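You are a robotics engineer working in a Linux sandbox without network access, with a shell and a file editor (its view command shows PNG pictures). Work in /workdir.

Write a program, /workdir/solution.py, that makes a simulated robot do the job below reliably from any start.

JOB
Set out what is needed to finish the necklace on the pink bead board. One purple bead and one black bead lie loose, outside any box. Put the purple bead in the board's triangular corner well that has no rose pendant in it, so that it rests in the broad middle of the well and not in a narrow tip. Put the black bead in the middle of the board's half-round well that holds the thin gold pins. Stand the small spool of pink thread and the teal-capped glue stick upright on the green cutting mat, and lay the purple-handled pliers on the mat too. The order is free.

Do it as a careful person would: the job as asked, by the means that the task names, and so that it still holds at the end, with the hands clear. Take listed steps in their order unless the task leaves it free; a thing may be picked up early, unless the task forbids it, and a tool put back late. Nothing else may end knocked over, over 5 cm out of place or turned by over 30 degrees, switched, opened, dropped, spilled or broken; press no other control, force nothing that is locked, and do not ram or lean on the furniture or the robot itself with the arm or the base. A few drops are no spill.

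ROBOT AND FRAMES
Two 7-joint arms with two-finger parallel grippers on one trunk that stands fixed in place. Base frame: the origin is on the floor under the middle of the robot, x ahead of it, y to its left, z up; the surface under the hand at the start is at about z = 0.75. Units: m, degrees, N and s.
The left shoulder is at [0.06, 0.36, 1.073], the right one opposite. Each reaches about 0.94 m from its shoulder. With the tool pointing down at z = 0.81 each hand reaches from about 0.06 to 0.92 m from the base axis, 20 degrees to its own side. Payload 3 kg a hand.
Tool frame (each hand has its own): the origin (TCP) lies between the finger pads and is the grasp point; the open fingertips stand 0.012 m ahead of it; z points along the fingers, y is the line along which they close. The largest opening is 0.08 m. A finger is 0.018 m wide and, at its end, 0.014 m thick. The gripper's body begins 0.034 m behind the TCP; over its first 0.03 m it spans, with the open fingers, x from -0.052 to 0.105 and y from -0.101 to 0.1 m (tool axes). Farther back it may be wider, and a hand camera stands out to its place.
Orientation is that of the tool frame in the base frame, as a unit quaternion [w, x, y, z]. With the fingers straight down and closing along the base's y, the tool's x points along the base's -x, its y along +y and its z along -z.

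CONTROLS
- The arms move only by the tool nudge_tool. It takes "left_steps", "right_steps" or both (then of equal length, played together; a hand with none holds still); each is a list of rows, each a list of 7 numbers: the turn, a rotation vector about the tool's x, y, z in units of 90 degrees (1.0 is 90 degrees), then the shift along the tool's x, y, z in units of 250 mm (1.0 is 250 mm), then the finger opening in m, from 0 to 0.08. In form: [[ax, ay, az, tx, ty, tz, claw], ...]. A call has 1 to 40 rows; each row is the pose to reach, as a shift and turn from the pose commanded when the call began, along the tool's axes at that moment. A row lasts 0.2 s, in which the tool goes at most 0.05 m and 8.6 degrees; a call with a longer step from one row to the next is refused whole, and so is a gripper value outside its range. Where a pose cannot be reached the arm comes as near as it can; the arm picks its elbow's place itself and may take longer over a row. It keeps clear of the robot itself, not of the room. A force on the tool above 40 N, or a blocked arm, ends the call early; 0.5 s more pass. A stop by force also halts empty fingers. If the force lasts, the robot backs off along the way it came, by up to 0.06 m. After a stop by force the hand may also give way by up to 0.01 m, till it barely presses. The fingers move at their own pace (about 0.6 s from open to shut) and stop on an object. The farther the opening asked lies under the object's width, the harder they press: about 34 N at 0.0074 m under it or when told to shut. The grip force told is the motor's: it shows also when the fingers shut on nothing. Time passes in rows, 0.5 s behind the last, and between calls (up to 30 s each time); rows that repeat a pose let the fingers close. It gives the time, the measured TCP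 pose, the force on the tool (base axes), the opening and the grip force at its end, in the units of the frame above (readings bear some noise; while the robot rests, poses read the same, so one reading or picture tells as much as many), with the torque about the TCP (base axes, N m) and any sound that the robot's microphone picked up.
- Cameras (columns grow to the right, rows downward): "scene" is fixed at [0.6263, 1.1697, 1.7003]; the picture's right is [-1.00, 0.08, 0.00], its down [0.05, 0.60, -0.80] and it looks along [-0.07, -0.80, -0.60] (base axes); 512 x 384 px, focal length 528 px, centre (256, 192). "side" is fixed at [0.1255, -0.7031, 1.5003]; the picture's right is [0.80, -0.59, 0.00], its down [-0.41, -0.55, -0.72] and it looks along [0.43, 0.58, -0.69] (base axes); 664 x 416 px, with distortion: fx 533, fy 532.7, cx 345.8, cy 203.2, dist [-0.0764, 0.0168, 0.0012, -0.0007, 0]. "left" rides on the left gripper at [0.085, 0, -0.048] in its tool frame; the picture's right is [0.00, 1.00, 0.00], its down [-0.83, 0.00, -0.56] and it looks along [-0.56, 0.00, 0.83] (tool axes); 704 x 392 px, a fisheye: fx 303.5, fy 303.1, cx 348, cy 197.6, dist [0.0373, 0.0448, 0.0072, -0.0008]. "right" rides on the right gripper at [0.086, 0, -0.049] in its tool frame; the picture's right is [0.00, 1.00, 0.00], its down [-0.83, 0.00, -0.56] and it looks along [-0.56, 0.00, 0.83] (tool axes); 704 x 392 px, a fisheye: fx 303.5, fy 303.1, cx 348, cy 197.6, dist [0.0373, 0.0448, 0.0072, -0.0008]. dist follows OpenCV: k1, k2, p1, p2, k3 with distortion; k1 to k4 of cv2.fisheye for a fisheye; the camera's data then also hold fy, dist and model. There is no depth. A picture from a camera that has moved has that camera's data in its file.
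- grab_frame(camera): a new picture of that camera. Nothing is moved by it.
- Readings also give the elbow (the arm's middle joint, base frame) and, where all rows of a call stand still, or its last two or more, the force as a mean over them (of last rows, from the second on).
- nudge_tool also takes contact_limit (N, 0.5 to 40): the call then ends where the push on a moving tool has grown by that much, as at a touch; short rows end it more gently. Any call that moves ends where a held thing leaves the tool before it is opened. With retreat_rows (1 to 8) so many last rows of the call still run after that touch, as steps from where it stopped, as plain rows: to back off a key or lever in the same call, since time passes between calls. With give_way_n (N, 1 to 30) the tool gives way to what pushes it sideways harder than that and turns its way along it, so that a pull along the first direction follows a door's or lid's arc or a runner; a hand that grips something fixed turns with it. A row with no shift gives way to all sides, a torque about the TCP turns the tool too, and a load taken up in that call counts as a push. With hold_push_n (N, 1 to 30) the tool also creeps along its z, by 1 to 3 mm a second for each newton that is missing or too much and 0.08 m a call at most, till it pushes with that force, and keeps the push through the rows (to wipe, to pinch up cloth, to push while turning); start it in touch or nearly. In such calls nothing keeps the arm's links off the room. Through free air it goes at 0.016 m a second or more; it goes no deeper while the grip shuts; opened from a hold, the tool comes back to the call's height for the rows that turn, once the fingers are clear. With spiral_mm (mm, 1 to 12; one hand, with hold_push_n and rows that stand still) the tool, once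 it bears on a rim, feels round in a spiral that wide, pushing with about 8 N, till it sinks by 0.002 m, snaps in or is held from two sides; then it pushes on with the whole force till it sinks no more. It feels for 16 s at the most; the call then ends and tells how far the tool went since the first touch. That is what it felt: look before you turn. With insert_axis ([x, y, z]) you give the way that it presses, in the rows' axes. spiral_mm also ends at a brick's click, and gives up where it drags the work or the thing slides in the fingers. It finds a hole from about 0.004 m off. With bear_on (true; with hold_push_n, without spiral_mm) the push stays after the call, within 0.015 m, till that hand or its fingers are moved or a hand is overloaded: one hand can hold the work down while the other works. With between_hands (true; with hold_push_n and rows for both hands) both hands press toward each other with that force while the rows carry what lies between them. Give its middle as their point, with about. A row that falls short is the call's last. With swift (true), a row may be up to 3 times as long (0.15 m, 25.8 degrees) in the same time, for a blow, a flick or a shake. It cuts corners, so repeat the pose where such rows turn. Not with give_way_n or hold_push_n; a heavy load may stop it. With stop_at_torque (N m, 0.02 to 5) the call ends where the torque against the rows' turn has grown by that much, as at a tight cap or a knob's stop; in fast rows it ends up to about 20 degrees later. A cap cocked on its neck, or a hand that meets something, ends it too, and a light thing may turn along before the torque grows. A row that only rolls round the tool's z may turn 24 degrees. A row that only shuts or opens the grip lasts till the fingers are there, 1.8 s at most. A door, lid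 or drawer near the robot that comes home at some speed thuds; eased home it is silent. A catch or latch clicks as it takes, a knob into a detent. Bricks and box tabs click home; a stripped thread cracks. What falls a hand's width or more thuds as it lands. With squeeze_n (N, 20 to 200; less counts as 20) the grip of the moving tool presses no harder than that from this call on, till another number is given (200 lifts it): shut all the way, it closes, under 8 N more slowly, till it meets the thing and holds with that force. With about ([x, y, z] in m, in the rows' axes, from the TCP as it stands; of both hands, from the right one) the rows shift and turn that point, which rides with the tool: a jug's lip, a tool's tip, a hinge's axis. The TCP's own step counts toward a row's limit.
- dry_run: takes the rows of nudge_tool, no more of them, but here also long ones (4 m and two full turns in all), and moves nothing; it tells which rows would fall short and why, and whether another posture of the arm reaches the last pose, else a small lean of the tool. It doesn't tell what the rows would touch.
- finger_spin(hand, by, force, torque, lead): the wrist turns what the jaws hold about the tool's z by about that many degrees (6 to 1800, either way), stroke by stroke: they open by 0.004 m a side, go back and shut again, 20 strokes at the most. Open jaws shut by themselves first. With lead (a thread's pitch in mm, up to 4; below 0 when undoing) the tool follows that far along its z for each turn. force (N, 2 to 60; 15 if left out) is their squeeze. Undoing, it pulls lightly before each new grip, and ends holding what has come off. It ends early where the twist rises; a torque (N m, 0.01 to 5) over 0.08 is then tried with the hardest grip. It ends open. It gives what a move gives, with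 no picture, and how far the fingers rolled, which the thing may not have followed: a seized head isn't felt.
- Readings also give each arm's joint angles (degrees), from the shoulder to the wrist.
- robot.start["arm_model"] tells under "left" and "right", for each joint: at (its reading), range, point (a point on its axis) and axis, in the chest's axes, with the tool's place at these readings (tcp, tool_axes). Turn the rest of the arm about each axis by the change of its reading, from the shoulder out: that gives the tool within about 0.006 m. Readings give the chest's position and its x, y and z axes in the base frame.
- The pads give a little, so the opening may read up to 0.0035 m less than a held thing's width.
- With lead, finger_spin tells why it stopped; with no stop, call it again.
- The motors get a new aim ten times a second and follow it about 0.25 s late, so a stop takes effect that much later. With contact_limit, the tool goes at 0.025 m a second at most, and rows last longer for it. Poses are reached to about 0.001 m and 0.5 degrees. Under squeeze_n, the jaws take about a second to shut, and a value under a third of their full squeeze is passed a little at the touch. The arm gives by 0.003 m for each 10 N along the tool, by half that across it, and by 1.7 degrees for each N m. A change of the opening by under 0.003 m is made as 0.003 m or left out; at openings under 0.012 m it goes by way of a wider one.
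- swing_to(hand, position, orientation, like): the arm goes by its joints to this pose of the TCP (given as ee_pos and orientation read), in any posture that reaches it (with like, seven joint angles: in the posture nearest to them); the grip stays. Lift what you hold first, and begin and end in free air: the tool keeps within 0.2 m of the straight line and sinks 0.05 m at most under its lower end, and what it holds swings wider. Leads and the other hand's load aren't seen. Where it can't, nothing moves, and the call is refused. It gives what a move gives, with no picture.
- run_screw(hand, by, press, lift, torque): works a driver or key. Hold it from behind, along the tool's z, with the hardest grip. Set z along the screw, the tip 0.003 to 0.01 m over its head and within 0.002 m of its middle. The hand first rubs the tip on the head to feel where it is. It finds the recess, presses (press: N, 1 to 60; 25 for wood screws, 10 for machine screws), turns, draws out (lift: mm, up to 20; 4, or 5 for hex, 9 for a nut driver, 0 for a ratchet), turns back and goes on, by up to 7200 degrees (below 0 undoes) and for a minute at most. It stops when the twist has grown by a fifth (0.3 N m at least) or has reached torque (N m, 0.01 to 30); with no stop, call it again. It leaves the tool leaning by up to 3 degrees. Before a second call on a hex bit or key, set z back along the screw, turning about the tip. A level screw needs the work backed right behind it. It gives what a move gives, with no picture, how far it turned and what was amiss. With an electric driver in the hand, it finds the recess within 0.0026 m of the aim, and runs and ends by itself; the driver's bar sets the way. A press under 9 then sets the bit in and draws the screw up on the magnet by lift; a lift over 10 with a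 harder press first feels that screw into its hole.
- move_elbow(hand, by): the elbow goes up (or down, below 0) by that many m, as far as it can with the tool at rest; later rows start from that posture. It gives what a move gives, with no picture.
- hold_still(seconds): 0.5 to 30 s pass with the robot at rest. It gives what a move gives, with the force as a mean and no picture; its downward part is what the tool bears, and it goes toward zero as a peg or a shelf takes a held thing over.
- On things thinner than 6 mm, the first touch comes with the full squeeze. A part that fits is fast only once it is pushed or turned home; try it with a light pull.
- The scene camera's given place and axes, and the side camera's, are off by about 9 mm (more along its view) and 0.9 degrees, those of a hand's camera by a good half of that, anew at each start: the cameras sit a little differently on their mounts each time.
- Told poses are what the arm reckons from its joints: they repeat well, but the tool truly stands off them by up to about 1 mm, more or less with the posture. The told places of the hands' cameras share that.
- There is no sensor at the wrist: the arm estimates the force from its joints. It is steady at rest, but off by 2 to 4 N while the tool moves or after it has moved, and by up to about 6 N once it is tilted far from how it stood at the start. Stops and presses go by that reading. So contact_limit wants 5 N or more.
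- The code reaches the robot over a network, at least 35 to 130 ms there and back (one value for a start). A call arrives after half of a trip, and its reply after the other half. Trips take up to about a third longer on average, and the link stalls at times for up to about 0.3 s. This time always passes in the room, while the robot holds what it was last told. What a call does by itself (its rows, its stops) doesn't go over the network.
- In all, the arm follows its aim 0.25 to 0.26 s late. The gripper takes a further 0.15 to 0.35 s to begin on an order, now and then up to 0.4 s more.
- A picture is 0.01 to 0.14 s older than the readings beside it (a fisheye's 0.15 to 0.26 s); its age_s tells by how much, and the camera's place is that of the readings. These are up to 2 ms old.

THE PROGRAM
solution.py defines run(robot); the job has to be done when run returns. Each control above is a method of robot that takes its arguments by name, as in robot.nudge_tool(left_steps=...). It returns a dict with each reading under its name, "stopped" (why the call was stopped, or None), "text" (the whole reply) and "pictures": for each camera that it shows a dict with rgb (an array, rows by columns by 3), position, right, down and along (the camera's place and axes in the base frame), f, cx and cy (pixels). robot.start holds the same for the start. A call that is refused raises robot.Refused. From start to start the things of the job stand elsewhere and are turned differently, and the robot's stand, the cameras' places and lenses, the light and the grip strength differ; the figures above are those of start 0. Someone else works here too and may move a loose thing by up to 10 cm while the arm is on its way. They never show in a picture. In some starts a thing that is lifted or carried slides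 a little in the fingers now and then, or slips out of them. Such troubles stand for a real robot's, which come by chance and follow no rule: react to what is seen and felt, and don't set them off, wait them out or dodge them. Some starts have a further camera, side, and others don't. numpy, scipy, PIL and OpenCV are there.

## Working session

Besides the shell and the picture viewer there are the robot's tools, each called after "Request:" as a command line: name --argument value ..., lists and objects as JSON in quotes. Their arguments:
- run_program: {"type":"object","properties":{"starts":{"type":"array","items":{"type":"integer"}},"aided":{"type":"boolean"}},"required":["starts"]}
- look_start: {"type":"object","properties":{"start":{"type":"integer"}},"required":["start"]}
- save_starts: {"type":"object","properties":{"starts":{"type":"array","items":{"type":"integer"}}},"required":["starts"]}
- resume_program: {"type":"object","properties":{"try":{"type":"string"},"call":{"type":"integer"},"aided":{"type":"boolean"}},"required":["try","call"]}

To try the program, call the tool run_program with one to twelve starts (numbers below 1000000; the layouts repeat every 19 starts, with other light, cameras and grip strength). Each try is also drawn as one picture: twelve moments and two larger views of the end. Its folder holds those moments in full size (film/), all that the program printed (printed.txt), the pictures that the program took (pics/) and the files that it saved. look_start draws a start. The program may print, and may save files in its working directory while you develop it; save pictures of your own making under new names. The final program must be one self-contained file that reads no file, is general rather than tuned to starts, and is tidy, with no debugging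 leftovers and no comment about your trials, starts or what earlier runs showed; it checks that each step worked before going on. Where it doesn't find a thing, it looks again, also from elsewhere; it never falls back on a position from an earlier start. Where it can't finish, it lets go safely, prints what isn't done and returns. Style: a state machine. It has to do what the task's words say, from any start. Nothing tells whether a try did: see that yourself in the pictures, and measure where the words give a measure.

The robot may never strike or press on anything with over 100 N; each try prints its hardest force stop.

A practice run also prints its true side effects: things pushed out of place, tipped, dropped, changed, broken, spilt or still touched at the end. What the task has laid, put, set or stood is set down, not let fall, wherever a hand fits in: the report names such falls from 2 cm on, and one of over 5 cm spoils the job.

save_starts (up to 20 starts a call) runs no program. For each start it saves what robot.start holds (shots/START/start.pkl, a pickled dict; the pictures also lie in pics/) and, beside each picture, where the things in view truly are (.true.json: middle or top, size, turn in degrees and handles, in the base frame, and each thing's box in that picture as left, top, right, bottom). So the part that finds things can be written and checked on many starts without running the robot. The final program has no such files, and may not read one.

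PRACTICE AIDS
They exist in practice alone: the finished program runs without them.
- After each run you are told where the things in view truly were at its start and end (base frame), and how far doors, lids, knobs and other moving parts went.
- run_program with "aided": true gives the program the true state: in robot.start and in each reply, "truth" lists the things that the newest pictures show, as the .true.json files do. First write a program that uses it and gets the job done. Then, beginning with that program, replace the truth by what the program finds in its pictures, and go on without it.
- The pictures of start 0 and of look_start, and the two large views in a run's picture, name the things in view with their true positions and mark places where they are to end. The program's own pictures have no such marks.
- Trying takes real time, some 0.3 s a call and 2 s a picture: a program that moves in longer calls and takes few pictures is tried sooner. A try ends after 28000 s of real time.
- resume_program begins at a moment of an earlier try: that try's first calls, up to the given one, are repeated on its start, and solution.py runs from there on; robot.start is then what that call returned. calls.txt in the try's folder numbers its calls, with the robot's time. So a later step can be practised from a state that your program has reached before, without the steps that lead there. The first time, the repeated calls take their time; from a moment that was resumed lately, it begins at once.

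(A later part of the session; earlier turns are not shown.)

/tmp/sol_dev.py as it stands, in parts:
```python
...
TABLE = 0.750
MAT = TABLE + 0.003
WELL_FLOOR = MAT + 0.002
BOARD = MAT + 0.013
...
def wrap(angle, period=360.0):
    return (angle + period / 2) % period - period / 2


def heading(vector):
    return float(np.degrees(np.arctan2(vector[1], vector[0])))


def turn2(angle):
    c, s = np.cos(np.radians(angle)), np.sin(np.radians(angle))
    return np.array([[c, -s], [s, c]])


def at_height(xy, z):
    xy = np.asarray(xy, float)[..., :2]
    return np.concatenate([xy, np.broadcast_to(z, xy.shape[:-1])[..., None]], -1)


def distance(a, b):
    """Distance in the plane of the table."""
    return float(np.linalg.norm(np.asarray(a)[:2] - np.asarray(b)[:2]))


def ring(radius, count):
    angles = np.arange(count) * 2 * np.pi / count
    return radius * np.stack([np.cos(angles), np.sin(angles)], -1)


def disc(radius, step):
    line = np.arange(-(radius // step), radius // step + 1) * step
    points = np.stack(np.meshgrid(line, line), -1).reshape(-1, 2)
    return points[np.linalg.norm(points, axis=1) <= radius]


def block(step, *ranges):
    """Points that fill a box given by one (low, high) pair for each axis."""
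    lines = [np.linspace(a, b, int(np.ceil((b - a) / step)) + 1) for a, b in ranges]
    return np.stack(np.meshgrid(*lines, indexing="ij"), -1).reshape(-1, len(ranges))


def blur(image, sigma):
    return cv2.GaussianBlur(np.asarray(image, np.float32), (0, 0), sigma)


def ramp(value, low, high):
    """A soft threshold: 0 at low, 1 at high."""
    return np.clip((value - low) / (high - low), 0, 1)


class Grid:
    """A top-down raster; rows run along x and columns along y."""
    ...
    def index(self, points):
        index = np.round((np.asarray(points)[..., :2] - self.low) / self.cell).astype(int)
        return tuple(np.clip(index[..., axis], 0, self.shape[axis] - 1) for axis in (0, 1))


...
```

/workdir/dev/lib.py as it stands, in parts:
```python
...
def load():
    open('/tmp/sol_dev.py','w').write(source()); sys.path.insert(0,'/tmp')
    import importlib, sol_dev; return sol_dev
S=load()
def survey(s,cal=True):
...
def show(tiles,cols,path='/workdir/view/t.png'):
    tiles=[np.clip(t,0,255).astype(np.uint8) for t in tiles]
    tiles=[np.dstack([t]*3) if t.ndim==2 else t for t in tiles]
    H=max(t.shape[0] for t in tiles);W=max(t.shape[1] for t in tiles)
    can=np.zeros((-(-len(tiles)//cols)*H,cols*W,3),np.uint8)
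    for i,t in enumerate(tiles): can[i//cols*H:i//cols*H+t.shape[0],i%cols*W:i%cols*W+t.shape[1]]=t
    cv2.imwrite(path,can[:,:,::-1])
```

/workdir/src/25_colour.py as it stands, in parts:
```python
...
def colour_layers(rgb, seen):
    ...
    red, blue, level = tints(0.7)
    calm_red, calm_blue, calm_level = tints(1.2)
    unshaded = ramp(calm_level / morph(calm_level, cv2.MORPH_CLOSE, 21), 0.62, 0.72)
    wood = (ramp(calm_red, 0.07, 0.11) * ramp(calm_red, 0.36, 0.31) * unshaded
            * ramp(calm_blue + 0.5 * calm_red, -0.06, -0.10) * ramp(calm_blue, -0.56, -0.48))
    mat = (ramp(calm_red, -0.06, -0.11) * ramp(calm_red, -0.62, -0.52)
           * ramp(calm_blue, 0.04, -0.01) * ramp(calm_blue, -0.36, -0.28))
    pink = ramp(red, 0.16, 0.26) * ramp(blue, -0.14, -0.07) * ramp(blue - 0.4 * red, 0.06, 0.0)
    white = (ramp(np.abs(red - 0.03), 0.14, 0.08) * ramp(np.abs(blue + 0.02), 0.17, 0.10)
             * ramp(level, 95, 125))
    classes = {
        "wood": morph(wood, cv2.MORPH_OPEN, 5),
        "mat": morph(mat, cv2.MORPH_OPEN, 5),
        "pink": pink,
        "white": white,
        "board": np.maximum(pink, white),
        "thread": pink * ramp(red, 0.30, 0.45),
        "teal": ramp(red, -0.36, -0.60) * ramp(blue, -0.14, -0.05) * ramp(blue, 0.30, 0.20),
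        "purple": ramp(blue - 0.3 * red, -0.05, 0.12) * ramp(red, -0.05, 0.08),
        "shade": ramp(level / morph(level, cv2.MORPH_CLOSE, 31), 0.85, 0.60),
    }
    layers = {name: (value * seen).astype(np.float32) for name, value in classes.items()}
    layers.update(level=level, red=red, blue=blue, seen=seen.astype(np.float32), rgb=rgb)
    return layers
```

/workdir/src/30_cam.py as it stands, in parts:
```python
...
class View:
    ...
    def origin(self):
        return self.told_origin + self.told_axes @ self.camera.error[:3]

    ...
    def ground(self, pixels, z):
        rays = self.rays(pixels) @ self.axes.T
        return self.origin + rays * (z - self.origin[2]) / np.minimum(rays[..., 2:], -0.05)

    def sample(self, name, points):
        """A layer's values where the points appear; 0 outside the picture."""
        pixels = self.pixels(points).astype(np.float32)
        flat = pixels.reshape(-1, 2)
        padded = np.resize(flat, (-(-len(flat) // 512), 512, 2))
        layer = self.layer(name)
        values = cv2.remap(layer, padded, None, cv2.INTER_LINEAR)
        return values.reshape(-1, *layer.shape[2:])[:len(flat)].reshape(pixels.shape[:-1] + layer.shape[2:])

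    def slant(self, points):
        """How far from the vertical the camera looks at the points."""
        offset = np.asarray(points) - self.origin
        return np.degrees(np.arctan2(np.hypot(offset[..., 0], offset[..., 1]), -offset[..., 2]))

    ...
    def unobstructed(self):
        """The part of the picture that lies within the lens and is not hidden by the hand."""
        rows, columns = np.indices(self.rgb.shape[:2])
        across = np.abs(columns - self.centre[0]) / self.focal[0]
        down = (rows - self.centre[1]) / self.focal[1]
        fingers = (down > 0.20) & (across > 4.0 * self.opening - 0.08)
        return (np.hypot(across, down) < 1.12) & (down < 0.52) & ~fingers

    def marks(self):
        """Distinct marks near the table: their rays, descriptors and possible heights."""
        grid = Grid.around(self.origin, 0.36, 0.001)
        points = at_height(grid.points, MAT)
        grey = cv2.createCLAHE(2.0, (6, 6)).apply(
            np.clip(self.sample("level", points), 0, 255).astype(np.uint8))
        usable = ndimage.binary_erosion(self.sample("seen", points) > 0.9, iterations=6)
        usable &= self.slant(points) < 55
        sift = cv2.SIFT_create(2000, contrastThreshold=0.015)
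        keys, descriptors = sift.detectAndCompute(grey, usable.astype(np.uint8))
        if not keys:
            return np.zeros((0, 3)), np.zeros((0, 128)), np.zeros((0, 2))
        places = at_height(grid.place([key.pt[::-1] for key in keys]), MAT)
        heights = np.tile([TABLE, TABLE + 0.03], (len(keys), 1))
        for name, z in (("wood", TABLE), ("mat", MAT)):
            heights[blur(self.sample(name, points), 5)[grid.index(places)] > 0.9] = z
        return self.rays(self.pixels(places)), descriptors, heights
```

View /workdir/view/t.png

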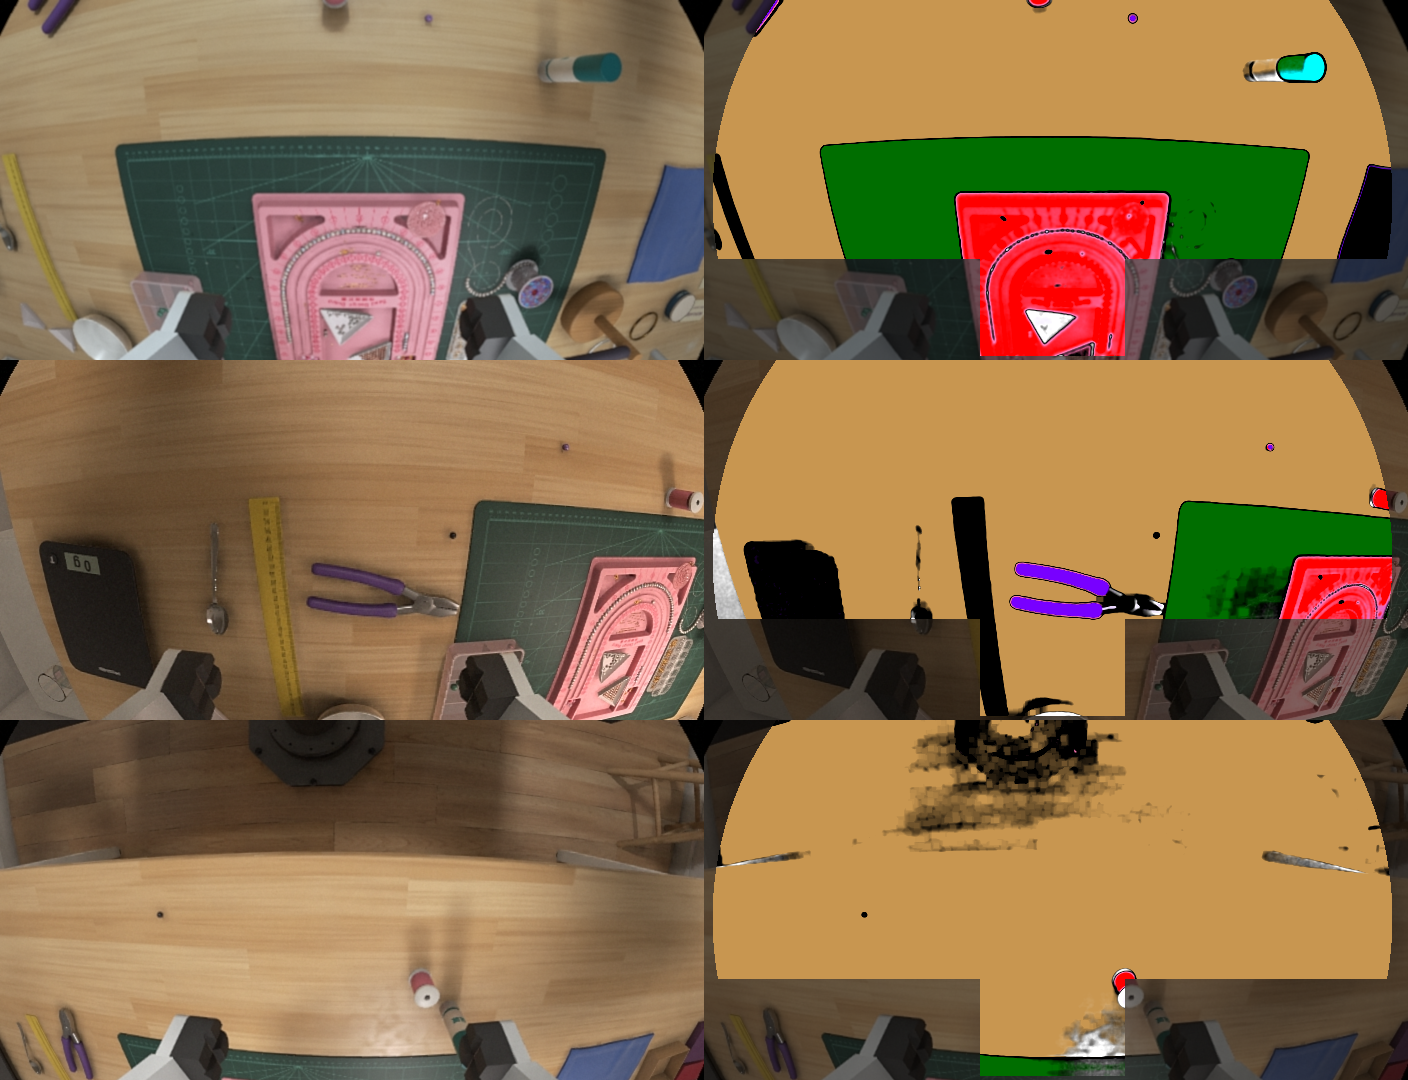

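```bash
cd /workdir; python3 - <<'E'
s=open('src/25_colour.py').read()
s=s.replace('''    white = (ramp(np.abs(red - 0.03), 0.14, 0.08) * ramp(np.abs(blue + 0.02), 0.17, 0.10)
             * ramp(level, 95, 125))
''','''    white = (ramp(red, -0.11, -0.04) * ramp(red, 0.22, 0.15) * ramp(blue, -0.21, -0.13)
             * ramp(blue, 0.16, 0.10) * ramp(level, 70, 100))
''').replace('''"board": np.maximum(pink, white),''','''"board": np.maximum(pink, white * ramp(level, 170, 210)),''')
open('src/25_colour.py','w').write(s)
s=open('src/30_cam.py').read()
s=s.replace('''        pixels = self.pixels(points).astype(np.float32)
        flat = pixels.reshape(-1, 2)
        padded = np.resize(flat, (-(-len(flat) // 512), 512, 2))
        layer = self.layer(name)
        values = cv2.remap(layer, padded, None, cv2.INTER_LINEAR)
        return values.reshape(-1, *layer.shape[2:])[:len(flat)].reshape(pixels.shape[:-1] + layer.shape[2:])
''','''        return self.read(name, self.pixels(points))

    def read(self, name, pixels):
        flat = pixels.astype(np.float32).reshape(-1, 2)
        padded = np.resize(flat, (len(flat) // 512 + 1, 512, 2))
        layer = self.layer(name)
        values = cv2.remap(layer, padded, None, cv2.INTER_LINEAR).reshape(-1, *layer.shape[2:])
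        return values[:len(flat)].reshape(pixels.shape[:-1] + layer.shape[2:])

    def shows(self, points, slant=55):
        return (self.sample("seen", points) > 0.9) & (self.slant(points) < slant)
''').replace('''        usable = ndimage.binary_erosion(self.sample("seen", points) > 0.9, iterations=6)
        usable &= self.slant(points) < 55
''','''        usable = ndimage.binary_erosion(self.shows(points), iterations=6)
''').replace('down > 0.20','down > 0.21')
open('src/30_cam.py','w').write(s)
E
cat > src/40_forms.py <<'E'

# ---------------------------------------------------------------- shapes of the things

@dataclass(eq=False)
class Form:
    """One way in which a thing rests. Points are in its own frame, from the surface up."""
    key: tuple                  # colour class, height and size of the patch that gives it away
    body: np.ndarray            # points on its surface
    grip: tuple                 # TCP along its x, and above the surface
    opening: float              # of the fingers on the way down
    width: tuple                # least and most that the fingers read when they hold it
    squeeze: float = 20
    pattern: tuple = ()         # (colour class, weight, points) as seen from above
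    round: bool = True
    fallen_lean: float = None   # for a fallen thing: the hand's lean that stands it up

    @property
    def height(self):
        return self.body[:, 2].max()


def upright_body(radius, height):
    return np.concatenate([at_height(np.r_[ring(radius, 16), ring(radius / 2, 6)], z)
                           for z in np.linspace(0, height, int(height / 0.008) + 2)])


def lying_body(radius, length):
    return upright_body(radius, length)[:, ::-1] + [-length / 2, 0, radius]


def far_rim(radius, z):
    """The half of a circle away from the camera; a round pattern's x points at the camera."""
    points = ring(radius, 32)
    return at_height(points[points[:, 0] < 0.1 * radius], z)


def outline(half_x, half_y, step):
    points = block(step, (-half_x, half_x), (-half_y, half_y))
    return points[np.isclose(np.abs(points), [half_x, half_y]).any(1)]


def pliers_handles(offset):
    """Lines along both handles, `offset` outside their middles."""
    x = np.linspace(-0.046, 0.046, 12)
    y = np.interp(x, (-0.01, 0.02, 0.05), (0.0207, 0.019, 0.0155)) + offset
    return np.r_[np.c_[x, y], np.c_[x, -y]]


BEAD_RADIUS = 0.004
PLIERS_HEAD = block(0.005, (0.055, 0.122), (-0.012, 0.012))

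BEAD = Form(key=(None, BEAD_RADIUS, 0.004), body=upright_body(BEAD_RADIUS, 2 * BEAD_RADIUS),
            grip=(0, 0.013), opening=0.02, width=(0.004, 0.0092))
GLUE_UPRIGHT = Form(
    key=("teal", 0.097, 0.012), body=upright_body(0.0125, 0.097),
    grip=(0, 0.068), opening=0.06, width=(0.020, 0.028),
    pattern=(("teal", 0.5, at_height(disc(0.009, 0.003), 0.097)),
             ("teal", 0.5, at_height(ring(0.011, 24), 0.097)),
             ("teal", -1, far_rim(0.0145, 0.097))))
GLUE_FALLEN = Form(
    key=("teal", 0.0125, 0.012), body=lying_body(0.0125, 0.097), round=False, fallen_lean=-78,
    grip=(0.018, 0.016), opening=0.05, width=(0.020, 0.028), squeeze=30,
    pattern=(("teal", 0.7, at_height(block(0.004, (0.018, 0.046), (-0.007, 0.007)), 0.0125)),
             ("teal", -1, at_height(outline(0.023, 0.016, 0.004) + [0.032, 0], 0.0125)),
             ("white", 0.3, at_height(block(0.004, (-0.034, 0.010), (-0.008, 0.008)), 0.0125))))
SPOOL_UPRIGHT = Form(
    key=("white", 0.043, 0.014), body=upright_body(0.014, 0.043),
    grip=(0, 0.026), opening=0.056, width=(0.012, 0.030),
    pattern=(("white", 0.7, at_height(np.r_[ring(0.007, 12), ring(0.0123, 24)], 0.043)),
             ("white", -0.7, far_rim(0.016, 0.043)),
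             ("white", -0.3, at_height(disc(0.0016, 0.001), 0.043)),
             ("thread", 0.3, block(0.003, (0.009, 0.009), (-0.005, 0.005), (0.008, 0.014)))))
SPOOL_FALLEN = Form(
    key=("thread", 0.014, 0.012), body=lying_body(0.014, 0.043), round=False, fallen_lean=-60,
    grip=(0.003, 0.017), opening=0.05, width=(0.012, 0.030),
    pattern=(("thread", 0.8, at_height(block(0.004, (-0.012, 0.012), (-0.008, 0.008)), 0.018)),
             ("thread", -1, at_height(outline(0.024, 0.015, 0.004), 0.014)),
             ("white", 0.2, at_height(list(itertools.product((-0.02, 0.02), (-0.008, 0, 0.008))),
                                      0.02))))
PLIERS = Form(
    key=("purple", 0.008, 0.03), round=False,
    body=np.concatenate([at_height(np.r_[pliers_handles(0.007), pliers_handles(-0.007),
                                         pliers_handles(0) - [0.005, 0], PLIERS_HEAD], z)
                         for z in (0, 0.008, 0.017)]),
    grip=(0.038, 0.0145), opening=0.072, width=(0.036, 0.058), squeeze=40,
    pattern=(("purple", 0.85, at_height(np.r_[pliers_handles(0.004), pliers_handles(-0.004)], 0.008)),
             ("purple", -0.7, at_height(np.r_[pliers_handles(0.0105), pliers_handles(-0.0105)], 0.008)),
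             ("purple", -0.3, at_height(list(itertools.product((-0.055, 0.057), (-0.02, -0.016, 0.016, 0.02))),
                                        0.008)),
             ("shade", 0.15, at_height(block(0.005, (0.07, 0.11), (-0.005, 0.005)), 0.008))))


@dataclass(eq=False)
class Sighting:
    """Where a thing rests: a point of the surface under it, and its turn."""
    form: Form
    place: np.ndarray
    yaw: float = 0.0
    score: float = 0.0

    def world(self, points):
        points = np.asarray(points, float)
        return self.place + np.concatenate([points[..., :2] @ turn2(self.yaw).T, points[..., 2:]], -1)

    @property
    def body(self):
        return self.world(self.form.body)

    @property
    def grip(self):
        return self.world([self.form.grip[0], 0, self.form.grip[1]])


@dataclass(eq=False)
class Thing:
    name: str
    forms: tuple
    colour: str = None          # of a bead
    well: str = None            # where a bead belongs
    seen: Sighting = None
    done: bool = False
    tries: int = 0

E
cat > src/50_find.py <<'E'

# ---------------------------------------------------------------- finding things

def peaks(view, name, z, size, limit=12):
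    """Places at height z where a patch of a colour class and of about that size shows."""
    sigma = max(0.5 * size * view.focal[0] / max(view.origin[2] - z, 0.05), 0.6)
    soft = blur(view.layer(name), sigma)
    window = np.ones((2 * int(2 * sigma) + 3,) * 2, np.uint8)
    rows, columns = np.nonzero((soft == cv2.dilate(soft, window)) & (soft > 0.12))
    order = np.argsort(-soft[rows, columns])
    places = view.ground(np.c_[columns, rows][order], z)
    chosen = []
    for place in places[view.shows(places)]:
        if len(chosen) < limit and all(distance(place, other) > 1.5 * size for other in chosen):
            chosen.append(place)
    return chosen


def pattern_scores(view, pattern, poses, surface):
    """How well a pattern fits at each pose (x, y, yaw): 1 at best, 0 or less if not at all."""
    cos, sin = np.cos(np.radians(poses[:, 2:])), np.sin(np.radians(poses[:, 2:]))
    total = 0
    for name, weight, points in pattern:
        x = poses[:, :1] + cos * points[:, 0] - sin * points[:, 1]
        y = poses[:, 1:2] + sin * points[:, 0] + cos * points[:, 1]
        pixels = view.pixels(at_height(np.stack([x, y], -1), surface + points[:, 2]))
        seen = view.read("seen", pixels).sum(1)
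        total += weight * view.read(name, pixels).sum(1) / np.maximum(seen, 0.7 * len(points))
    return total


def climb(score, pose, stages):
    """Search ever finer grids round a pose; a stage is (reach, step, turn, turn step)."""
    best = 0.0
    for reach, step, turn, turn_step in stages:
        turns = np.arange(-turn, turn + 1e-9, turn_step)
        poses = pose + np.concatenate([at_height(disc(reach, step), t) for t in turns])
        scores = score(poses)
        best, pose = scores.max(), poses[scores.argmax()]
        near = (scores > best - 0.004) & (np.abs(poses[:, 2] - pose[2]) <= 2 * turn_step)
        pose = poses[near].mean(0)
        if best < 0.25:
            break
    return pose, float(best)


def match_pattern(view, form, seed, surface):
    def score(poses):
        return pattern_scores(view, form.pattern, poses, surface)

    if form.round:
        start = np.r_[seed[:2], heading(view.origin - seed)]
        stages = ((0.02, 0.002, 0, 1), (0.003, 0.0005, 0, 1))
    else:
        start = np.r_[seed[:2], 0]
        stages = ((0.044, 0.004, 180, 10), (0.006, 0.002, 10, 2.5), (0.002, 0.0005, 3, 1))
    pose, best = climb(score, start, stages)
    return Sighting(form, at_height(pose, surface), 0.0 if form.round else wrap(pose[2]), best)


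def match_bead(view, colour, seed, surface):
    """Centre a ball's outline near the seed, and rate its colour, size and roundness."""
    z = surface + BEAD_RADIUS
    ray = at_height(seed, z) - view.origin
    across = np.cross(ray, [1, 0, 0])
    plane = np.array([across, np.cross(ray, across)])
    plane /= np.linalg.norm(plane, axis=1, keepdims=True)

    def tones(poses, offsets):
        pixels = view.pixels(at_height(poses, z)[:, None] + offsets @ plane)
        red, blue = view.read("red", pixels), view.read("blue", pixels)
        return np.log(view.read("level", pixels) + 4), red, blue - 0.3 * red

    def contrast(inner, outer):
        darker, bluer = outer[0] - inner[0], inner[2] - outer[2]
        return darker if colour == "black" else 2 * bluer + 0.3 * darker

    def edge(poses):
        steps = contrast(tones(poses, ring(0.003, 20)), tones(poses, ring(0.005, 20)))
        return 0.3 + np.clip(steps, -0.2, 0.7).mean(1)

    pose, _ = climb(edge, at_height(seed, 0), ((0.004, 0.001, 0, 1), (0.001, 0.00025, 0, 1)))
    inside = [np.median(tone) for tone in tones(pose[None], disc(0.003, 0.00075))]
    around = tones(pose[None], ring(0.0062, 20))
    if colour == "black":
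        shape = ramp(contrast(inside, around), 0.12, 0.50).mean()
        tint = ramp(inside[2], 0.06, -0.02) * ramp(inside[1], 0.45, 0.35) * ramp(inside[1], -0.26, -0.16)
    else:
        shape = ramp(contrast(inside, around), 0.10, 0.45).mean()
        tint = ramp(inside[2], -0.12, 0.02) * ramp(inside[1], -0.02, 0.08)
    whole = view.shows(at_height(pose[:2] + ring(0.007, 8), z)).all()
    return Sighting(BEAD, at_height(pose, surface), 0.0, float(shape * tint * whole))


def sightings(thing, view, bench, near=None, radius=None):
    """Every place in one view where the thing may be, optionally only near a point."""
    found = []
    for form in thing.forms:
        name, height, size = form.key
        name = name or ("shade" if thing.colour == "black" else thing.colour)
        for seed in peaks(view, name, TABLE + height, size, 150 if form is BEAD else 8):
            if near is not None and distance(seed, near) > radius + 4 * size:
                continue
            surface = bench.surface(seed)
            if form is BEAD:
                found.append(match_bead(view, thing.colour, view.ground(
                    view.pixels(seed), surface + height), surface))
            else:
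                found.append(match_pattern(view, form, seed, min(surface, MAT)))
    return [s for s in found if s.score > 0.4 and (near is None or distance(s.place, near) < radius)]


def best_sighting(thing, views, bench, near=None, radius=None, allowed=lambda sighting: True):
    """The sighting that the views agree on best, or None."""
    lists = [[s for s in sightings(thing, view, bench, near, radius) if allowed(s)] for view in views]
    best, best_support = None, 0.0
    for sighting in itertools.chain(*lists):
        key = sighting.world([0, 0, sighting.form.key[1]])
        votes = [max((s.score for s in found if s.form is sighting.form
                      and distance(s.place, sighting.place) < 0.006), default=0.0)
                 for view, found in zip(views, lists) if view.shows(key)]
        support = sum(votes) / (len(votes) + 0.5) + 0.1 * sighting.score
        if sighting.score > 0.55 and support > max(best_support, 0.3):
            best, best_support = sighting, support
    return best

E
cat > src/60_bench.py <<'E'

# ---------------------------------------------------------------- the mat and the board

# In the board's own frame: x runs from the arch of its grooves to their open end.
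BOARD_HALF = np.array([0.161, 0.1195])
CORNER_WELL = np.array([-0.122, 0.085])         # broad middle; mirrored in y for the other one
PIN_WELL = np.array([-0.053, 0.0])
ARCH_CENTRE, NECKLACE_RADIUS, PIN_WELL_RADIUS = np.array([-0.031, 0.0]), 0.092, 0.048


@dataclass
class Plate:
    """A flat rectangle: the mat or the board."""
    middle: np.ndarray
    yaw: float
    half: np.ndarray

    def local(self, points):
        return (np.asarray(points)[..., :2] - self.middle) @ turn2(self.yaw)

    def world(self, points):
        return self.middle + np.asarray(points) @ turn2(self.yaw).T

    def depth(self, points):
        """How far inside the outline points lie."""
        return (self.half - np.abs(self.local(points))).min(-1)


def fuse(views, name, points, slant=55):
    """A layer's mean at points over the views that show them."""
    total = count = 0
    for view in views:
        shown = view.shows(points, slant)
        total, count = total + view.sample(name, points) * shown, count + shown
    return total / np.maximum(count, 1)


def largest_plate(views, name, z):
    grid = Grid((0.1, -0.9), (1.2, 0.9), 0.003)
    mask = ndimage.binary_opening(fuse(views, name, at_height(grid.points, z)) > 0.4, iterations=2)
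    labels, count = ndimage.label(ndimage.binary_closing(mask, iterations=2))
    if not count:
        return None
    cells = np.argwhere(labels == np.bincount(labels[labels > 0]).argmax())
    middle, size, angle = cv2.minAreaRect(cells.astype(np.float32))
    if size[0] < size[1]:
        size, angle = size[::-1], angle + 90
    return Plate(grid.place(middle), wrap(angle, 180), (np.array(size) + 1) * grid.cell / 2)


def fit_board(views, guess, reach):
    """Fit the board's outline near a guess; None where the views don't bear it out."""
    inner, outer = outline(*(BOARD_HALF - 0.002), 0.008), outline(*(BOARD_HALF + 0.002), 0.008)
    grid = Grid.around(guess.middle, 0.21 + reach, 0.001)
    points = at_height(grid.points, WELL_FLOOR)
    known = np.any([view.shows(points, 50) for view in views], axis=0)
    image = blur((fuse(views, "board", points, 50) - 0.5) * known, 0.8)

    def score(poses):
        turns = np.array([turn2(yaw) for yaw in poses[:, 2]])
        inside, outside = (image[grid.index(poses[:, None, :2] + np.einsum("nij,kj->nki", turns, p))]
                           for p in (inner, outer))
        return (inside.mean(1) - outside.mean(1)) / shown

    shown = known[grid.index(guess.world(inner))].mean()
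    if shown < 0.3:
        return None
    pose, best = climb(score, np.r_[guess.middle, guess.yaw],
                       ((reach, 0.002, 4, 1), (0.003, 0.0005, 1, 0.25)))
    return Plate(pose[:2], pose[2], BOARD_HALF) if best > 0.55 else None


def find_board(views):
    """The board, with its arch told from its open end by the necklace that lies in it."""
    guess = largest_plate(views, "board", WELL_FLOOR)
    board = guess and fit_board(views, Plate(guess.middle, guess.yaw, BOARD_HALF), 0.02)
    if not board:
        return None
    arch = ring(NECKLACE_RADIUS, 80)
    arch = arch[arch[:, 0] < -0.04] + ARCH_CENTRE
    pink = [fuse(views, "pink", at_height(board.world(arch * end), BOARD)).mean() for end in (1, -1)]
    board.yaw = wrap(board.yaw + 180 * (pink[1] < pink[0]))
    return board


def corner_signs(views, board):
    """For both corner wells: how far the relief there exceeds that of the opposite one."""
    result = []
    for side in (1, -1):
        rim = block(0.002, (-0.1465, -0.1415), (0.058 * side, 0.094 * side) if side > 0 else (-0.094, -0.058))
        floor = (CORNER_WELL + [-0.004, -0.006] + disc(0.008, 0.001)) * [1, side]
        a = []
        for view in views:
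            p = at_height(board.world(rim), BOARD)
            f = at_height(board.world(floor), BOARD + 0.006)
            if view.shows(p, 45).all():
                a.append((view.sample("level", p).std(), view.sample("blue", p).mean(),view.sample("red", p).mean(), view.sample("blue", f).mean(), view.sample("red", f).mean()))
        result.append(np.median(a, 0))
    return result

E
cat > dev/t_find.py <<'E'
from lib import *
import time
class B:
    def surface(s,p): return S.WELL_FLOOR if s.board.depth(p)>0 else S.MAT if s.mat.depth(p)>0 else S.TABLE
TH={'gl':(S.Thing('g',(S.GLUE_UPRIGHT,S.GLUE_FALLEN)),'glue stick'),'sp':(S.Thing('s',(S.SPOOL_UPRIGHT,S.SPOOL_FALLEN)),'thread spool'),'pl':(S.Thing('p',(S.PLIERS,)),'pliers'),
 'pb':(S.Thing('pb',(S.BEAD,),'purple'),'8 mm purple pearl bead'),'bb':(S.Thing('bb',(S.BEAD,),'black'),'8 mm black pearl bead')}
for s in map(int,sys.argv[1:]):
    V,cams,T=survey(s); sv=[v for n,v in V.items() if n[:2] in('cl','cr')]
    t=time.time(); b=B(); b.mat=S.largest_plate(sv,'mat',S.MAT); b.board=S.find_board(sv)
    pw=np.array(T['bead board pin well']['top'][:2]); cw=np.array(T['bead board corner well']['top'][:2])
    e=lambda bd:None if bd is None else (np.round((bd.world(S.PIN_WELL)-pw)*1000,1),np.round((bd.world(S.CORNER_WELL*[1,-1])-cw)*1000,1),round(bd.yaw,1))
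    print(s,'mat',np.round((b.mat.middle-T['cutting mat']['centre'][:2])*1000),np.round(b.mat.half,3),'board',*e(b.board),'| cw',e(S.fit_board([V['cw']],b.board,.01)),round(time.time()-t,1))
    print('    pend',*np.round(S.corner_signs(sv,b.board),2))
    out=''
    for k,(th,n) in TH.items():
        t=time.time(); c=np.array(T[n]['centre'][:2])
        if k=='pl': c=c+S.turn2(T[n]['yaw'])@[-.035,.007]
        r=S.best_sighting(th,sv,b,allowed=lambda s:b.board.depth(s.place)<0); t=time.time()-t
        al=sorted(S.sightings(th,V[k],b),key=lambda s:-s.score)
        f=lambda r:'NONE' if r is None else '%s%.2f(%.1f,%.1f%s)'%('' if r.form is th.forms[0] else 'LY',r.score,*(r.place[:2]-c)*1000,',%.0f'%S.wrap(r.yaw-T[n]['yaw']) if k=='pl' else '')
        out+=f' {k}:{f(r)} '+f(al[0] if al else None)+(' 2nd %.2f'%max([0]+[a.score for a in al if S.distance(a.place,c)>.006 or a.form is not th.forms[0]]))+' %.0fs |'%t
    print('   ',out)
E
cd dev; python3 t_find.py 1 2 3 4 5 6 > /tmp/a.txt 2>&1 & cd /workdir/dev; python3 t_find.py 7 8 9 10 11 12 > /tmp/b.txt 2>&1; wait; cat /tmp/a.txt /tmp/b.txt | sed 's/array//g; s/np.float64//g'
```

```text
numpy/_core/fromnumeric.py:3860: RuntimeWarning: Mean of empty slice.
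  return _methods._mean(a, axis=axis, dtype=dtype,
numpy/_core/_methods.py:144: RuntimeWarning: invalid value encountered in scalar divide
  ret = ret.dtype.type(ret / rcount)
1 mat [-13.  -1.] [0.309 0.21 ] board [-0.5  0.3] [-0.1 -1. ] 0.2 | cw (([1. , 0.9]), ([ 1.6, -0.5]), (0.4)) 1.8
    pend [9.3  0.02 0.42 0.02 0.45] [2.43 0.05 0.39 0.06 0.45]
     gl:0.95(1.7,-2.7) 0.98(-0.9,0.1) 2nd 0.65 1s | sp:0.98(0.4,1.5) 1.00(0.2,-0.4) 2nd 0.00 6s | pl:0.97(0.3,-0.3,-0) 0.97(0.6,0.1,-1) 2nd 0.00 1s | pb:1.00(0.5,-0.7) 1.00(1.4,0.5) 2nd 0.00 0s | bb:1.00(0.5,-0.8) 1.00(1.5,0.2) 2nd 0.98 2s |
2 mat [-1. -4.] [0.309 0.225] board [-1.8  0. ] [-1.8 -1. ] 0.0 | cw (([ 0.5, -1.2]), ([ 0.9, -2.5]), (0.2)) 1.4
    pend [9.15 0.02 0.37 0.01 0.4 ] [8.01 0.05 0.36 0.05 0.43]
     gl:1.00(-0.8,-1.3) 0.99(-3.4,0.1) 2nd 0.66 1s | sp:0.98(-2.6,0.3) 1.00(-2.1,0.3) 2nd 0.52 6s | pl:0.98(1.0,-2.6,1) 0.94(0.7,-2.1,2) 2nd 0.00 2s | pb:1.00(-2.1,-0.0) 1.00(1.2,-1.6) 2nd 0.44 0s | bb:1.00(-2.2,0.4) 1.00(1.0,-1.6) 2nd 1.00 2s |
3 mat [-14.  -2.] [0.308 0.21 ] board [-0.5 -1.2] [-0.1 -1.5] 0.2 | cw (([ 2. , -0.2]), ([ 2.4, -0.5]), (0.2)) 1.4
    pend [10.84  0.03  0.4   0.02  0.44] [4.34 0.05 0.39 0.06 0.45]
     gl:1.00(-0.0,-1.5) 0.99(-1.6,-1.1) 2nd 0.64 1s | sp:0.99(-0.1,-1.0) 1.00(-1.0,-1.0) 2nd 0.42 5s | pl:0.95(0.4,0.9,1) 0.97(0.4,-1.6,0) 2nd 0.00 1s | pb:1.00(-0.3,-2.5) 1.00(1.6,0.5) 2nd 0.00 0s | bb:1.00(-1.1,-2.0) 1.00(1.4,0.6) 2nd 0.77 2s |
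4 mat [-45.  -1.] [0.308 0.178] board [105.8  -1.5] [243.8 168.5] -180.0 | cw (([107.7,  -2.3]), ([245.4, 168. ]), (-179.8)) 1.3
    pend nan nan
     gl:0.92(-0.1,0.7) 0.93(-1.8,-0.7) 2nd 0.66 1s | sp:0.90(1.3,-1.1) 0.96(-0.6,-0.1) 2nd 0.46 4s | pl:0.96(1.2,-2.0,0) 0.96(1.2,-2.0,1) 2nd 0.00 1s | pb:1.00(0.0,-1.1) 1.00(1.6,-0.9) 2nd 0.00 0s | bb:1.00(-0.4,-0.9) 1.00(1.4,-1.0) 2nd 0.00 2s |
5 mat [-1.  0.] [0.309 0.222] board [0.2 1. ] [ 0.2 -0. ] 0.0 | cw (([-0.6,  1. ]), ([-0.6, -0. ]), (0.0)) 1.3
    pend [11.46  0.02  0.38  0.02  0.41] [2.95 0.04 0.35 0.05 0.44]
     gl:0.98(-0.4,2.0) 0.98(-1.2,0.9) 2nd 0.62 1s | sp:0.93(0.7,1.3) 1.00(-0.1,1.0) 2nd 0.00 5s | pl:0.97(-2.2,1.2,-1) 0.93(-1.4,1.5,-1) 2nd 0.00 1s | pb:1.00(0.2,0.5) 1.00(-0.7,0.9) 2nd 0.52 0s | bb:1.00(0.1,1.5) 1.00(-1.3,0.2) 2nd 0.71 2s |
6 mat [-10.   0.] [0.308 0.212] board [0.  0.5] [ 0.7 -1.1] 0.5 | cw (([0.5, 1.8]), ([0.9, 0.5]), (0.2)) 1.3
    pend [8.74 0.02 0.4  0.02 0.42] [2.73 0.05 0.37 0.06 0.43]
     gl:0.99(1.1,-0.7) 0.98(0.3,-0.8) 2nd 0.65 1s | sp:0.98(0.7,-0.8) 1.00(0.3,-0.7) 2nd 0.00 5s | pl:0.96(-0.5,0.2,-1) 0.96(-0.7,2.1,-1) 2nd 0.00 1s | pb:1.00(0.6,-0.7) 1.00(1.0,1.2) 2nd 0.00 0s | bb:1.00(0.6,-0.9) 1.00(1.1,1.2) 2nd 1.00 2s |
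numpy/_core/fromnumeric.py:3860: RuntimeWarning: Mean of empty slice.
  return _methods._mean(a, axis=axis, dtype=dtype,
numpy/_core/_methods.py:144: RuntimeWarning: invalid value encountered in scalar divide
  ret = ret.dtype.type(ret / rcount)
7 mat [-2. -1.] [0.309 0.224] board [0.5 0.5] [0.5 0.5] 0.0 | cw (([ 0.9, -1.9]), ([ 1.3, -2.2]), (0.2)) 1.6
    pend [9.99 0.01 0.43 0.01 0.45] [4.2  0.04 0.41 0.05 0.47]
     gl:0.99(0.5,-1.2) 0.99(-1.8,-0.1) 2nd 0.63 1s | sp:0.99(-0.3,-0.6) 1.00(-1.0,-0.2) 2nd 0.00 6s | pl:0.95(1.4,-1.3,-0) 0.92(0.9,-1.2,0) 2nd 0.00 1s | pb:1.00(0.2,-1.8) 1.00(0.8,-0.9) 2nd 0.00 0s | bb:1.00(0.1,-0.6) 1.00(1.1,-1.3) 2nd 0.00 2s |
8 mat [-19.  -1.] [0.308 0.206] board [-2.   0.8] [-1.8 -0.4] 0.1 | cw (([0. , 0.8]), ([ 0.7, -0.8]), (0.5)) 1.5
    pend [8.82 0.01 0.42 0.01 0.45] [3.13 0.04 0.4  0.05 0.45]
     gl:0.99(-1.0,-1.4) 1.00(-2.3,-0.0) 2nd 0.61 1s | sp:1.00(-1.2,-0.5) 1.00(-2.0,-0.3) 2nd 0.49 5s | pl:0.98(-2.7,-1.4,0) 0.97(-0.7,-0.6,0) 2nd 0.00 1s | pb:1.00(-1.3,-0.8) 1.00(0.3,-0.1) 2nd 0.00 0s | bb:1.00(-1.2,-0.9) 1.00(0.4,0.8) 2nd 0.62 2s |
9 mat [-46.  -1.] [0.306 0.177] board [105.8   0. ] [243.8 169. ] -180.0 | cw (([106.3,   2. ]), ([244.3, 171. ]), (-180.0)) 1.4
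    pend nan nan
     gl:1.00(1.5,-1.8) 0.98(-0.0,-0.6) 2nd 0.65 1s | sp:0.98(1.3,-1.1) 1.00(0.6,-0.7) 2nd 0.00 5s | pl:0.93(-0.7,1.0,-1) 0.95(0.2,0.9,-1) 2nd 0.00 1s | pb:1.00(1.4,-1.3) 1.00(0.9,1.2) 2nd 0.00 0s | bb:1.00(0.7,-1.1) 1.00(0.5,0.9) 2nd 0.86 2s |
10 mat [-28.  -1.] [0.308 0.196] board [-0.3 -0. ] [-0.3 -0. ] 0.0 | cw (([-0.2, -0.2]), ([ 0.1, -0.5]), (0.2)) 1.3
    pend [1.137e+01 2.000e-02 3.800e-01 1.000e-02 4.000e-01] [2.6  0.04 0.34 0.05 0.43]
     gl:0.97(1.5,-1.4) 0.96(-0.1,0.4) 2nd 0.64 1s | sp:0.96(-0.1,-0.1) 1.00(0.3,0.8) 2nd 0.00 5s | pl:0.94(-2.2,-0.3,0) 0.95(-1.5,0.5,-0) 2nd 0.00 1s | pb:1.00(0.0,-0.7) 1.00(-0.0,0.4) 2nd 0.00 0s | bb:1.00(0.5,-1.2) 1.00(-0.2,-0.0) 2nd 0.00 2s |
11 mat [-14.  -2.] [0.308 0.21 ] board [-0.8 -1. ] [-0.8 -1. ] 0.0 | cw (([ 0.5, -1. ]), ([ 0.5, -1. ]), (0.0)) 1.3
    pend [9.52 0.02 0.37 0.01 0.41] [3.02 0.04 0.34 0.05 0.43]
     gl:0.99(2.0,-0.7) 0.99(-0.4,0.2) 2nd 0.62 1s | sp:0.97(0.9,-0.3) 1.00(0.3,0.2) 2nd 0.00 5s | pl:0.94(0.3,2.0,0) 0.93(-1.6,1.3,0) 2nd 0.00 1s | pb:1.00(2.0,-2.3) 1.00(-0.5,0.5) 2nd 0.00 0s | bb:1.00(0.9,0.4) 1.00(-0.6,0.3) 2nd 0.61 2s |
12 mat [-14.  -2.] [0.308 0.21 ] board [-0.8  0. ] [-0.8 -1. ] 0.0 | cw (([-0.3,  0. ]), ([-0.2, -1. ]), (0.0)) 1.3
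    pend [9.5  0.01 0.41 0.01 0.44] [3.76 0.04 0.39 0.05 0.45]
     gl:0.99(-0.7,-0.1) 0.99(-1.5,-0.8) 2nd 0.62 1s | sp:0.96(-0.9,-1.2) 1.00(-1.1,-0.2) 2nd 0.66 5s | pl:0.87(-1.3,-1.9,0) 0.89(1.2,-0.7,0) 2nd 0.00 1s | pb:1.00(-0.0,-1.2) 1.00(0.7,-0.5) 2nd 0.00 0s | bb:1.00(-0.9,-0.5) 1.00(0.6,-0.6) 2nd 0.96 2s |
```

```bash
cd /workdir; python3 - <<'E'
s=open('src/50_find.py').read()
s=s.replace('''    whole = view.shows(at_height(pose[:2] + ring(0.007, 8), z)).all()
    return Sighting(BEAD, at_height(pose, surface), 0.0, float(shape * tint * whole))
''','''    whole = view.shows(at_height(pose[:2] + ring(0.007, 8), z)).all()
    pixels = view.pixels(at_height(pose[:2] + np.r_[ring(0.011, 16), ring(0.016, 16)], surface))
    grounds = ("board",) if surface > MAT else ("wood", "mat")
    loose = ramp(sum(view.read(name, pixels).mean() for name in grounds), 0.25, 0.6)
    return Sighting(BEAD, at_height(pose, surface), 0.0, float(shape * tint * whole * loose))
''')
open('src/50_find.py','w').write(s)
E
cat > dev/t_fp.py <<'E'
from lib import *
class B:
    def surface(s,p): return S.WELL_FLOOR if s.board.depth(p)>0 else S.MAT if s.mat.depth(p)>0 else S.TABLE
tiles=[];low=[]
for s in range(1,13):
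    V,cams,T=survey(s); m=np.array(T['cutting mat']['centre'][:2])
    b=B(); b.mat=S.Plate(m,90,np.array([.31,.225])); b.board=S.Plate(m+[-.002,-.0075],0,S.BOARD_HALF)
    for col in('black','purple'):
        th=S.Thing('x',(S.BEAD,),col); c=T[f'8 mm {col} pearl bead']['centre']
        for n,v in V.items():
            al=S.sightings(th,v,b)
            tr=max([0]+[a.score for a in al if S.distance(a.place,c)<.005])
            if v.shows(np.array(c)) and tr<.85: low.append((s,n,col,round(tr,2),int(v.slant(np.array(c)))))
            for a in al:
                if S.distance(a.place,c)>.005 and a.score>.5 and b.board.depth(a.place)<0:
                    u=v.pixels(a.place+[0,0,.004]); t=cv2.getRectSubPix(v.rgb,(48,48),tuple(map(float,u))); t=cv2.resize(t,None,fx=2,fy=2)
                    cv2.putText(t,'%s%d %.2f'%(col[0],s,a.score),(0,10),0,.4,(255,255,0)); cv2.putText(t,'%d,%d'%tuple((a.place[:2]-m)*1000),(0,92),0,.4,(255,255,0)); tiles.append((a.score,t))
print(low,len(tiles)); tiles.sort(key=lambda t:-t[0]); show([t for _,t in tiles[:42]],14)
E
cd dev; python3 t_fp.py
```

```text
[(2, 'cleft3', 'black', 0, 30), (2, 'cright0', 'purple', 0.75, 54), (2, 'cright4', 'purple', 0.41, 46), (3, 'cright0', 'purple', 0, 48), (6, 'cleft2', 'purple', 0, 54), (6, 'cright1', 'purple', 0.8, 38), (8, 'cleft1', 'purple', 0, 46), (8, 'cright0', 'purple', 0.81, 49), (10, 'cleft2', 'purple', 0, 54), (10, 'cw', 'purple', 0, 23), (11, 'sp', 'black', 0, 48), (12, 'cright5', 'black', 0, 39)] 121
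```

View /workdir/view/t.png

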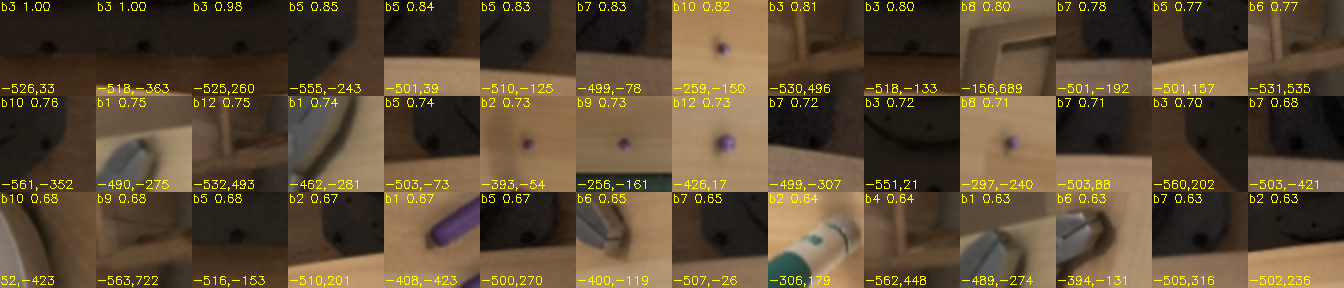

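```bash
cd /workdir
python3 - <<'E'
import pickle,numpy as np
def ray(s,cam,uv,off):
    p=pickle.load(open(f'shots/{s}/start.pkl','rb'))['pictures'][cam]
    d=p['along']+p['right']*(uv[0]-p['cx'])/p['f']+p['down']*(uv[1]-p['cy'])/p['f']
    return p['position']-np.array(off),d/np.linalg.norm(d)
def tri(rs):
    A=sum(np.eye(3)-np.outer(d,d) for o,d in rs); b=sum((np.eye(3)-np.outer(d,d))@o for o,d in rs); x=np.linalg.solve(A,b)
    return x.round(3),[round(np.linalg.norm(np.cross(x-o,d)),3) for o,d in rs],[round(np.linalg.norm(x-o),2) for o,d in rs]
print('lamp head',tri([ray(0,'scene',(50,132),(0,0,0)),ray(4,'side',(221,345),(.1,.05,0))]))
print('jar lid',tri([ray(0,'side',(628,118),(0,0,0)),ray(13,'scene',(492,155),(0,-.05,0))]))
E
```

```text
lamp head (array([0.933, 0.284, 1.202]), [np.float64(0.007), np.float64(0.007)], [np.float64(1.06), np.float64(0.49)])
jar lid (array([ 1.189, -0.293,  0.835]), [np.float64(0.003), np.float64(0.003)], [np.float64(1.32), np.float64(1.63)])
```

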